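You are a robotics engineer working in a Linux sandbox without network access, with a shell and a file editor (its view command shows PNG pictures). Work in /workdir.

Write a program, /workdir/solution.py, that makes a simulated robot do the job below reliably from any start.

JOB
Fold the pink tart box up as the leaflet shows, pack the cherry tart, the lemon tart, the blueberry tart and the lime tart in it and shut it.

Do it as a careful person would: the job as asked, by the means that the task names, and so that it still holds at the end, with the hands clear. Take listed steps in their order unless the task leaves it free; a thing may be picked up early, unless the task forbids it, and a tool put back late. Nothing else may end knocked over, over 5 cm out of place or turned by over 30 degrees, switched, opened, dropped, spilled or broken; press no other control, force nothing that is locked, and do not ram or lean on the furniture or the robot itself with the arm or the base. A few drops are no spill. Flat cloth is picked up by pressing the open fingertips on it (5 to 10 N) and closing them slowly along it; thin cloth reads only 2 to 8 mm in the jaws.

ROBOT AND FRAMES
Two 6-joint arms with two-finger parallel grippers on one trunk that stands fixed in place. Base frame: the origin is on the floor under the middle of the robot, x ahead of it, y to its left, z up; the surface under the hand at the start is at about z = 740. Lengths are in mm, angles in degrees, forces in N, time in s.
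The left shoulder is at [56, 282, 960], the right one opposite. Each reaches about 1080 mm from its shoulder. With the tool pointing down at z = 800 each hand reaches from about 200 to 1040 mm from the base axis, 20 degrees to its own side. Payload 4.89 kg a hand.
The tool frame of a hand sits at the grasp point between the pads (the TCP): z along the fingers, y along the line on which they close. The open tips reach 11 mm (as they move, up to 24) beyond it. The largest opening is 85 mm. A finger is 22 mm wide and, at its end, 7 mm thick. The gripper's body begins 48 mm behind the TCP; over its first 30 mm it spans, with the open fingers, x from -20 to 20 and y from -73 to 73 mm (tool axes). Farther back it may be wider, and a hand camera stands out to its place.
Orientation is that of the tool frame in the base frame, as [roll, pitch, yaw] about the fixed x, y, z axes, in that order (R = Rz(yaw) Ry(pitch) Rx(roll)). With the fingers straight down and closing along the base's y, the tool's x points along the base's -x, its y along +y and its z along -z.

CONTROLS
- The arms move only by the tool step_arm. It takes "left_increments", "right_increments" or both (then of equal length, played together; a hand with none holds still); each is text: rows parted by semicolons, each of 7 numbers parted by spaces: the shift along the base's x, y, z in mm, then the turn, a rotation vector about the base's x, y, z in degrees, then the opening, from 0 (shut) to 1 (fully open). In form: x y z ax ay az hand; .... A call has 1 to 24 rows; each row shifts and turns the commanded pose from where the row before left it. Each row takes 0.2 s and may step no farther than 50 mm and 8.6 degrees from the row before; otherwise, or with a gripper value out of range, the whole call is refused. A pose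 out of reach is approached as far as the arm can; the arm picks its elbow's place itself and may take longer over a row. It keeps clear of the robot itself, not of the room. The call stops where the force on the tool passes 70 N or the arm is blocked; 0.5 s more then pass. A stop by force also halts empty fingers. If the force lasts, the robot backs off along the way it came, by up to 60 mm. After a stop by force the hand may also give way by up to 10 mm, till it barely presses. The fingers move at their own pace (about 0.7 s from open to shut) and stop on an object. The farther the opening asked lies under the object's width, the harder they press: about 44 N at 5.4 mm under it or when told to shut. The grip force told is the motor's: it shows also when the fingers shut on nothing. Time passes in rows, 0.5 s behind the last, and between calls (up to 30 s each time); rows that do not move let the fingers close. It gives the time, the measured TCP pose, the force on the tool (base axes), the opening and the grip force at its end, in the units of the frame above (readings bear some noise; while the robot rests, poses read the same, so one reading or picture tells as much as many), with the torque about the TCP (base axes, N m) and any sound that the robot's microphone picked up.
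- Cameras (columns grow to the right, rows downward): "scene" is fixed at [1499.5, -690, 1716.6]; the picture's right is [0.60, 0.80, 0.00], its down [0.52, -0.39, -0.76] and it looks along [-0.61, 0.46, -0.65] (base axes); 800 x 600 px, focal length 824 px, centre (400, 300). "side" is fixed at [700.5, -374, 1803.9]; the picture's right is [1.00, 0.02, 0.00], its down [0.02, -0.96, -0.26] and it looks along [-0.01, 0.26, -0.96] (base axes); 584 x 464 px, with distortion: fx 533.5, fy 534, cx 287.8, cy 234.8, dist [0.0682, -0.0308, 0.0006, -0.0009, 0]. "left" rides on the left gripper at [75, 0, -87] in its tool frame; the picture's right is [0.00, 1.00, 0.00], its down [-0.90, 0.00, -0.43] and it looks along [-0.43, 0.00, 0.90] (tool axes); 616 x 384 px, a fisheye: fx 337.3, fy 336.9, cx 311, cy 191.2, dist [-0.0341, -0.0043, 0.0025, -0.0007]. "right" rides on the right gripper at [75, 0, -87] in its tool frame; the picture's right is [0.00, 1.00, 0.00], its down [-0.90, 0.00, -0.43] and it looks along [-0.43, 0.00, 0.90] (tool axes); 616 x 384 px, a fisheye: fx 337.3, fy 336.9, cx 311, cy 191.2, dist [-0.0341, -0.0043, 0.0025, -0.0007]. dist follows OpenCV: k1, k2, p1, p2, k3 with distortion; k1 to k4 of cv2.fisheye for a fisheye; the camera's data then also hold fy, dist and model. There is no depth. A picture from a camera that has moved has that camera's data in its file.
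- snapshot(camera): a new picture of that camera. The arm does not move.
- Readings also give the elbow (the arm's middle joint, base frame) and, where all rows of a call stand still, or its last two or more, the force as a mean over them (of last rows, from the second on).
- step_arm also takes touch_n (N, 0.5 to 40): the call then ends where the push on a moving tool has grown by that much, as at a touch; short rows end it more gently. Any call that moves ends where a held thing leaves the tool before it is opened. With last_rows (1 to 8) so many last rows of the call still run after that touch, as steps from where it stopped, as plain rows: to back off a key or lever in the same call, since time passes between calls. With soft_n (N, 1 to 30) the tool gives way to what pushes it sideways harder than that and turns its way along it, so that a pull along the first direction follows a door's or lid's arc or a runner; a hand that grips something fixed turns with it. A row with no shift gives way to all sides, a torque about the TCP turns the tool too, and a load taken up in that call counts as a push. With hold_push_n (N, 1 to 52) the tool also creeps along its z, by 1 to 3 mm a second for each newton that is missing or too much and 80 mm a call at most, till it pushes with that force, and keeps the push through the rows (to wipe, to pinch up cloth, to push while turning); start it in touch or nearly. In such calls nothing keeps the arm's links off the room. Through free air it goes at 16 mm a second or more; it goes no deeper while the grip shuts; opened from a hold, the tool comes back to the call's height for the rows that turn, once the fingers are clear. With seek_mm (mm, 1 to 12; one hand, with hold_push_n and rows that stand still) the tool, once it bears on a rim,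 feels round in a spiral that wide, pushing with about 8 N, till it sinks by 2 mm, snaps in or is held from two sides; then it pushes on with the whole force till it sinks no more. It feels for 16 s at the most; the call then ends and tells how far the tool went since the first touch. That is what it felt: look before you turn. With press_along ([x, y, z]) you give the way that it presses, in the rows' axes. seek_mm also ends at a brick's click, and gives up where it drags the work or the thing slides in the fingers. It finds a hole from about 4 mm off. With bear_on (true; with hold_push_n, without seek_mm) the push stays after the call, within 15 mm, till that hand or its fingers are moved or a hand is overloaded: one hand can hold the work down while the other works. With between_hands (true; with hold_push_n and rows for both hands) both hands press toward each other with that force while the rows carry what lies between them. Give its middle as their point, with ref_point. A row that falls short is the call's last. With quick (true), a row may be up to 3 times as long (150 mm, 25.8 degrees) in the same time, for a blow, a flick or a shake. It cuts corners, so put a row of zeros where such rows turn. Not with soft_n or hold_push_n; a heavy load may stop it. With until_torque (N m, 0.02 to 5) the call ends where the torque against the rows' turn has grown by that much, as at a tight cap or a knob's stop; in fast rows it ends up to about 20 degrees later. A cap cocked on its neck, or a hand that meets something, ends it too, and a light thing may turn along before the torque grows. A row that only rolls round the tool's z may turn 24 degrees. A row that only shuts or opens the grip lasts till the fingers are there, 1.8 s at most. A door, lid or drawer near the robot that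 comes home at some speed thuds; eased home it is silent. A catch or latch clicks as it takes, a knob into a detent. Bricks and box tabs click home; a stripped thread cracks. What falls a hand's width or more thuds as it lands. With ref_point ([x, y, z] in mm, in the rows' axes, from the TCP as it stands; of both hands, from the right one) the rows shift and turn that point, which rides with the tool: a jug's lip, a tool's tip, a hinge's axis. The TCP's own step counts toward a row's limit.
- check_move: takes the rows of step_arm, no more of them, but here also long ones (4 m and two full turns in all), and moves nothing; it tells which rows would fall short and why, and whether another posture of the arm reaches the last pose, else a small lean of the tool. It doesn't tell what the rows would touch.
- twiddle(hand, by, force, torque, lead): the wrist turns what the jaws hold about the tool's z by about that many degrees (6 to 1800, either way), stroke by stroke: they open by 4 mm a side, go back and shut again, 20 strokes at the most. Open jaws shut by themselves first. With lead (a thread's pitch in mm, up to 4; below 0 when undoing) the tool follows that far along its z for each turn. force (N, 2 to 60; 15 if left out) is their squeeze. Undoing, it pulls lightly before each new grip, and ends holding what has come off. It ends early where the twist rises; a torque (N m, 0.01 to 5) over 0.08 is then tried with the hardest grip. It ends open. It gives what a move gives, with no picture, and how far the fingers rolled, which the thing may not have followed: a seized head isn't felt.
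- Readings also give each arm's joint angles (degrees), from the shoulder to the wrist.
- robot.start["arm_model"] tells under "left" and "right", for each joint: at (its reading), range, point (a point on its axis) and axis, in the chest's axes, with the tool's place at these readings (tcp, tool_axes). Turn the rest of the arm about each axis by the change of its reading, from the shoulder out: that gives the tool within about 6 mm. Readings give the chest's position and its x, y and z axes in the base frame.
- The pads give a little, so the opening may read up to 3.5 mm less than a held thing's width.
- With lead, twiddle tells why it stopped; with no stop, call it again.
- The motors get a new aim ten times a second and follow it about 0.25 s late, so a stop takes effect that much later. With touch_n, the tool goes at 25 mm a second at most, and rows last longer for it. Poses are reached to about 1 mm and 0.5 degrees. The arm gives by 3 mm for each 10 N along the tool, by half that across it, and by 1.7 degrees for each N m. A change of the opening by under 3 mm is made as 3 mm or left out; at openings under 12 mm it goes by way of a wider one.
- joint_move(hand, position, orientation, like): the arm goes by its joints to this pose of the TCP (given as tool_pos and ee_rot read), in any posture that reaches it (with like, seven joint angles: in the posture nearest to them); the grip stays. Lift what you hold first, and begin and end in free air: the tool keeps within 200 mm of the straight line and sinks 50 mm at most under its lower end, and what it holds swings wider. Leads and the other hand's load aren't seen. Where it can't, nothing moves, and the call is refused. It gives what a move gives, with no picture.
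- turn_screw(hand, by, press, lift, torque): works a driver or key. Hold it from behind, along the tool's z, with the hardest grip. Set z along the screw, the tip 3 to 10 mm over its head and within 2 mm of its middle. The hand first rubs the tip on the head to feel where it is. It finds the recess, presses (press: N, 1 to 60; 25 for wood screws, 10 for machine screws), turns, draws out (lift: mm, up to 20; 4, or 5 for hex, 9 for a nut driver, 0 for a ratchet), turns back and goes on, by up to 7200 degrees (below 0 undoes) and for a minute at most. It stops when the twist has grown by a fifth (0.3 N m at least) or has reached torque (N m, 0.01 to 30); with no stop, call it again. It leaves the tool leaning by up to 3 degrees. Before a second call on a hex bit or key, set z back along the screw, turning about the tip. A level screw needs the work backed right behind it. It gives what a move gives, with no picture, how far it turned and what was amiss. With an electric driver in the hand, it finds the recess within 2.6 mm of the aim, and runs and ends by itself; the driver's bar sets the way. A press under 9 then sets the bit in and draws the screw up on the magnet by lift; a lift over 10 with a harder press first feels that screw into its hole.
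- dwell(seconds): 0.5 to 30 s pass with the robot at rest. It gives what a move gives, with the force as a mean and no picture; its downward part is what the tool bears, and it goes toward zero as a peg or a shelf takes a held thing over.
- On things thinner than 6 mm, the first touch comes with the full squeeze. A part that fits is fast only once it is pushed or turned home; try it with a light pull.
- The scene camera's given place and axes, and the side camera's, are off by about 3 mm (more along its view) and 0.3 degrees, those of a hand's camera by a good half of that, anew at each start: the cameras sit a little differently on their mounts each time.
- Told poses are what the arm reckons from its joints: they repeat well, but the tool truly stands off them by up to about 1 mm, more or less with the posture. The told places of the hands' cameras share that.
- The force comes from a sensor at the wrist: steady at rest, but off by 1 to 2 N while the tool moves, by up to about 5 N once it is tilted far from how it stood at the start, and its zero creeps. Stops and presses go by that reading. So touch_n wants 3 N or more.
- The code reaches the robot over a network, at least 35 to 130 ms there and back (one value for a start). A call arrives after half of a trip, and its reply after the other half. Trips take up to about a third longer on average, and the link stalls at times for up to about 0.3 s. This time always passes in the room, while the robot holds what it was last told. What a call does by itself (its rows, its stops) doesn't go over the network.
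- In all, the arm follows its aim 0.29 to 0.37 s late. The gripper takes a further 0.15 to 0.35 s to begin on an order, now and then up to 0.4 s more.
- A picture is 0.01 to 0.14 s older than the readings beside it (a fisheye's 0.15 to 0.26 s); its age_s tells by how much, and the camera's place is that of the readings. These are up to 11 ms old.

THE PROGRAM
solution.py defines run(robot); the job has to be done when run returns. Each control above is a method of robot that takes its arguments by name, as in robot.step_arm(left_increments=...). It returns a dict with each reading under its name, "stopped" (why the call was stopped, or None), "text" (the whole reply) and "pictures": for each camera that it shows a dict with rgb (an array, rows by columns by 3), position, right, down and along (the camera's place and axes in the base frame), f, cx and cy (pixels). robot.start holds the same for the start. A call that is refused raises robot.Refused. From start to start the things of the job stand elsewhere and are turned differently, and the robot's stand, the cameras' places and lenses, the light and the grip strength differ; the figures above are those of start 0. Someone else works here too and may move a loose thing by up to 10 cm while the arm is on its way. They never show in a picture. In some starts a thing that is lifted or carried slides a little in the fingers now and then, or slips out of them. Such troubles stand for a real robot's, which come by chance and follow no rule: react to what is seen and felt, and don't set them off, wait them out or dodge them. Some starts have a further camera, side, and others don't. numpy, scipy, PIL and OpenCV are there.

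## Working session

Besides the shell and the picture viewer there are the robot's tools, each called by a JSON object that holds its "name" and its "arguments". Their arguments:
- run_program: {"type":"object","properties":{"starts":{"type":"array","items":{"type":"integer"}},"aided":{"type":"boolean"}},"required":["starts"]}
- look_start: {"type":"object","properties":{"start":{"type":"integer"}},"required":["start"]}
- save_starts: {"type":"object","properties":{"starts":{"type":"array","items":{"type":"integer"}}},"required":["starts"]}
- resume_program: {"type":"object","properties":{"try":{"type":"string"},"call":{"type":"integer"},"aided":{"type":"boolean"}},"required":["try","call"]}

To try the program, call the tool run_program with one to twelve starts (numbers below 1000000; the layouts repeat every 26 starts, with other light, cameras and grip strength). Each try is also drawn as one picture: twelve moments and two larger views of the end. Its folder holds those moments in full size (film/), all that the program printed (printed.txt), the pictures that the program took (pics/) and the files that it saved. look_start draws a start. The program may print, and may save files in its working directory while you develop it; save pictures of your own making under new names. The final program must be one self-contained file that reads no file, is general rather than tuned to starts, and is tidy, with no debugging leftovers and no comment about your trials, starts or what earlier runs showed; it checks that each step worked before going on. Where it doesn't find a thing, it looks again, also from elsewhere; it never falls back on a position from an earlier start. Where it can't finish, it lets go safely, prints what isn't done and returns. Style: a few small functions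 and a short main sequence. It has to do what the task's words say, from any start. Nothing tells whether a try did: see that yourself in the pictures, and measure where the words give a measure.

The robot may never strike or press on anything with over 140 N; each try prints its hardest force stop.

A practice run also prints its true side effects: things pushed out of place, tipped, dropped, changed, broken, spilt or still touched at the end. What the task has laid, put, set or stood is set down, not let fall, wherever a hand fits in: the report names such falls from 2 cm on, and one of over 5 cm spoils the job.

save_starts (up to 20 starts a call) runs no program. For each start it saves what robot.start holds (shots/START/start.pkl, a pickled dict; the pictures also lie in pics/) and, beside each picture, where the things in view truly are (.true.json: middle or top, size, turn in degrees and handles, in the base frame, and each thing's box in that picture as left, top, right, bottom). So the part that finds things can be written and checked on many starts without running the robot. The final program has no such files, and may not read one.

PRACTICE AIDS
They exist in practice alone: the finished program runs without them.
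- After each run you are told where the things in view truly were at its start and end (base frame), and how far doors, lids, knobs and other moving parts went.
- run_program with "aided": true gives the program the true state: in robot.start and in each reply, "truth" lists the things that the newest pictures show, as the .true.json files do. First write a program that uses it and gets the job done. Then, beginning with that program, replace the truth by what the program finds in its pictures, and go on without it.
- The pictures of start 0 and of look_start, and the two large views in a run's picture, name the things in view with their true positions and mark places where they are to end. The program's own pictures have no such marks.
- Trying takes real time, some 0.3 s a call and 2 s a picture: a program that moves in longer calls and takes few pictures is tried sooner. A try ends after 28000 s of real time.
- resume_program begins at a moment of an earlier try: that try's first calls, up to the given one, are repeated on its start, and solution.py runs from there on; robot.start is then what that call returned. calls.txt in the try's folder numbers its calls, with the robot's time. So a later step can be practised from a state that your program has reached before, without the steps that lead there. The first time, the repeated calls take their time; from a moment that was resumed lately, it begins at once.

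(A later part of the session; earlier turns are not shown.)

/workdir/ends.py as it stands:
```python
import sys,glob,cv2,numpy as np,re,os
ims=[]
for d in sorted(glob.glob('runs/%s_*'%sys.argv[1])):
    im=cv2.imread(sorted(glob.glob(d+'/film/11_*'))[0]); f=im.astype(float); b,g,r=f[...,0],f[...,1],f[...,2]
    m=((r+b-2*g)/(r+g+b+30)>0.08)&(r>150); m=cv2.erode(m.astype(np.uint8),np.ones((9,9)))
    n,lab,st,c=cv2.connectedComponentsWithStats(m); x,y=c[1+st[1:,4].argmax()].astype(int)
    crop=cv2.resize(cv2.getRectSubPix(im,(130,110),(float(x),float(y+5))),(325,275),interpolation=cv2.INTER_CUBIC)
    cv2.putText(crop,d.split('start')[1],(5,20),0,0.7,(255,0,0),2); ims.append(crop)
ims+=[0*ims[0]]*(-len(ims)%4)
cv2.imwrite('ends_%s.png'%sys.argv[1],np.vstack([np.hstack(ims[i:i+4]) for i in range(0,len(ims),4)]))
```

```bash
cd /workdir; python3 ends.py 116; python3 ends.py 110; cmp solution.py final_v7.py && echo same; cat runs/11[56]_*/printed.txt; python3 - <<'EOF'
import cv2,numpy as np
cv2.imwrite('v.png',cv2.resize(cv2.imread('ends_110.png'),None,fx=0.7,fy=0.7,interpolation=cv2.INTER_AREA))
EOF
```

```text
same
move_leaflet: the leaflet is not where it should be
pack: there is no tart in the jaws
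pack: there is no tart in the jaws
pack: there is no tart in the jaws
pack: there is no tart in the jaws
```

View /workdir/ends_116.png

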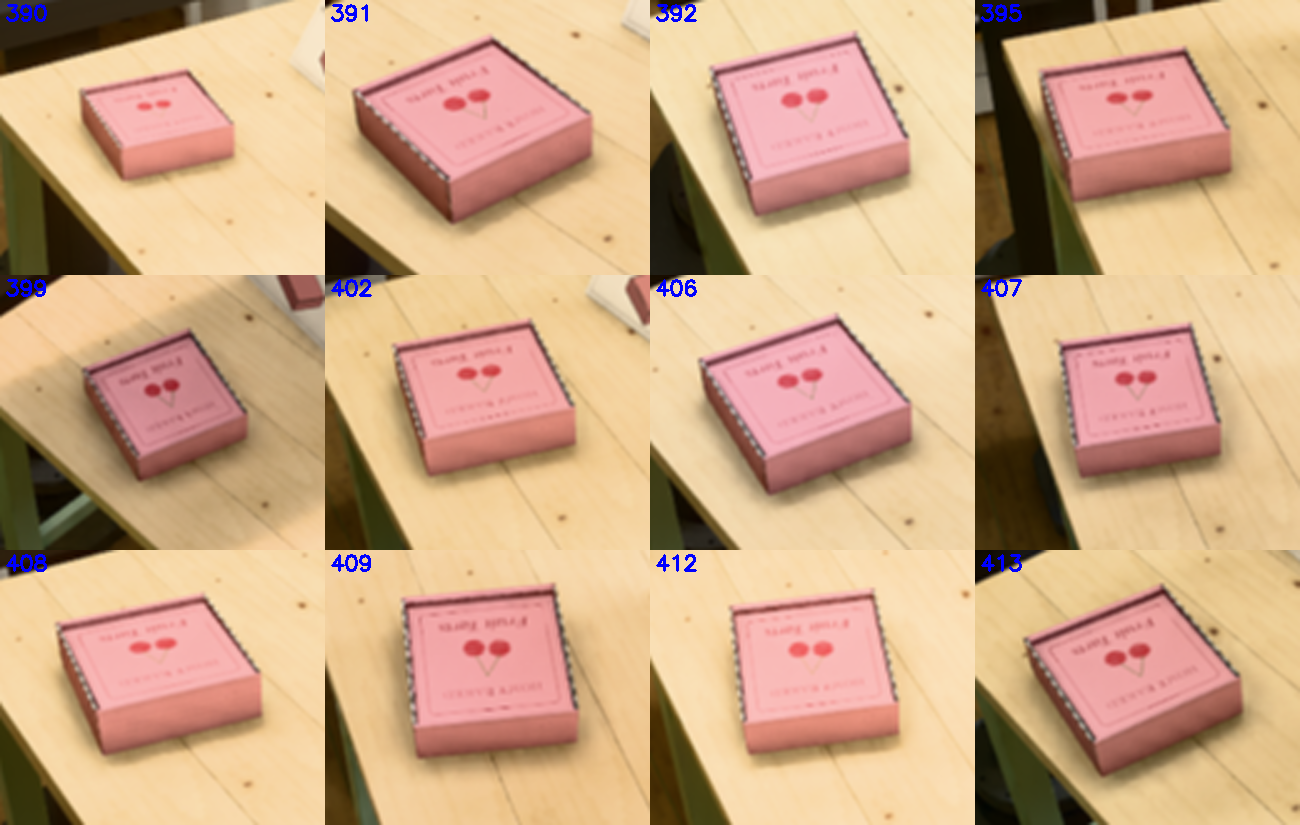

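View /workdir/v.png

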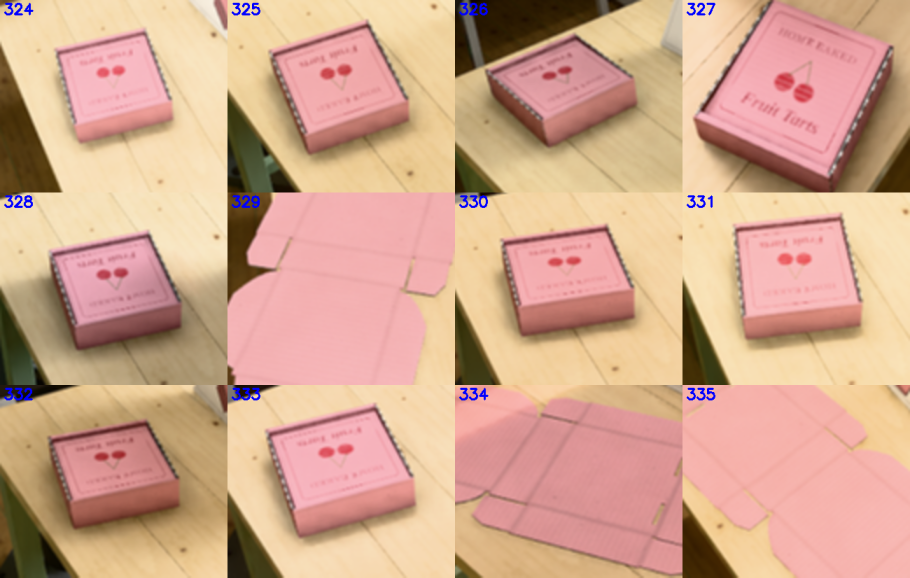

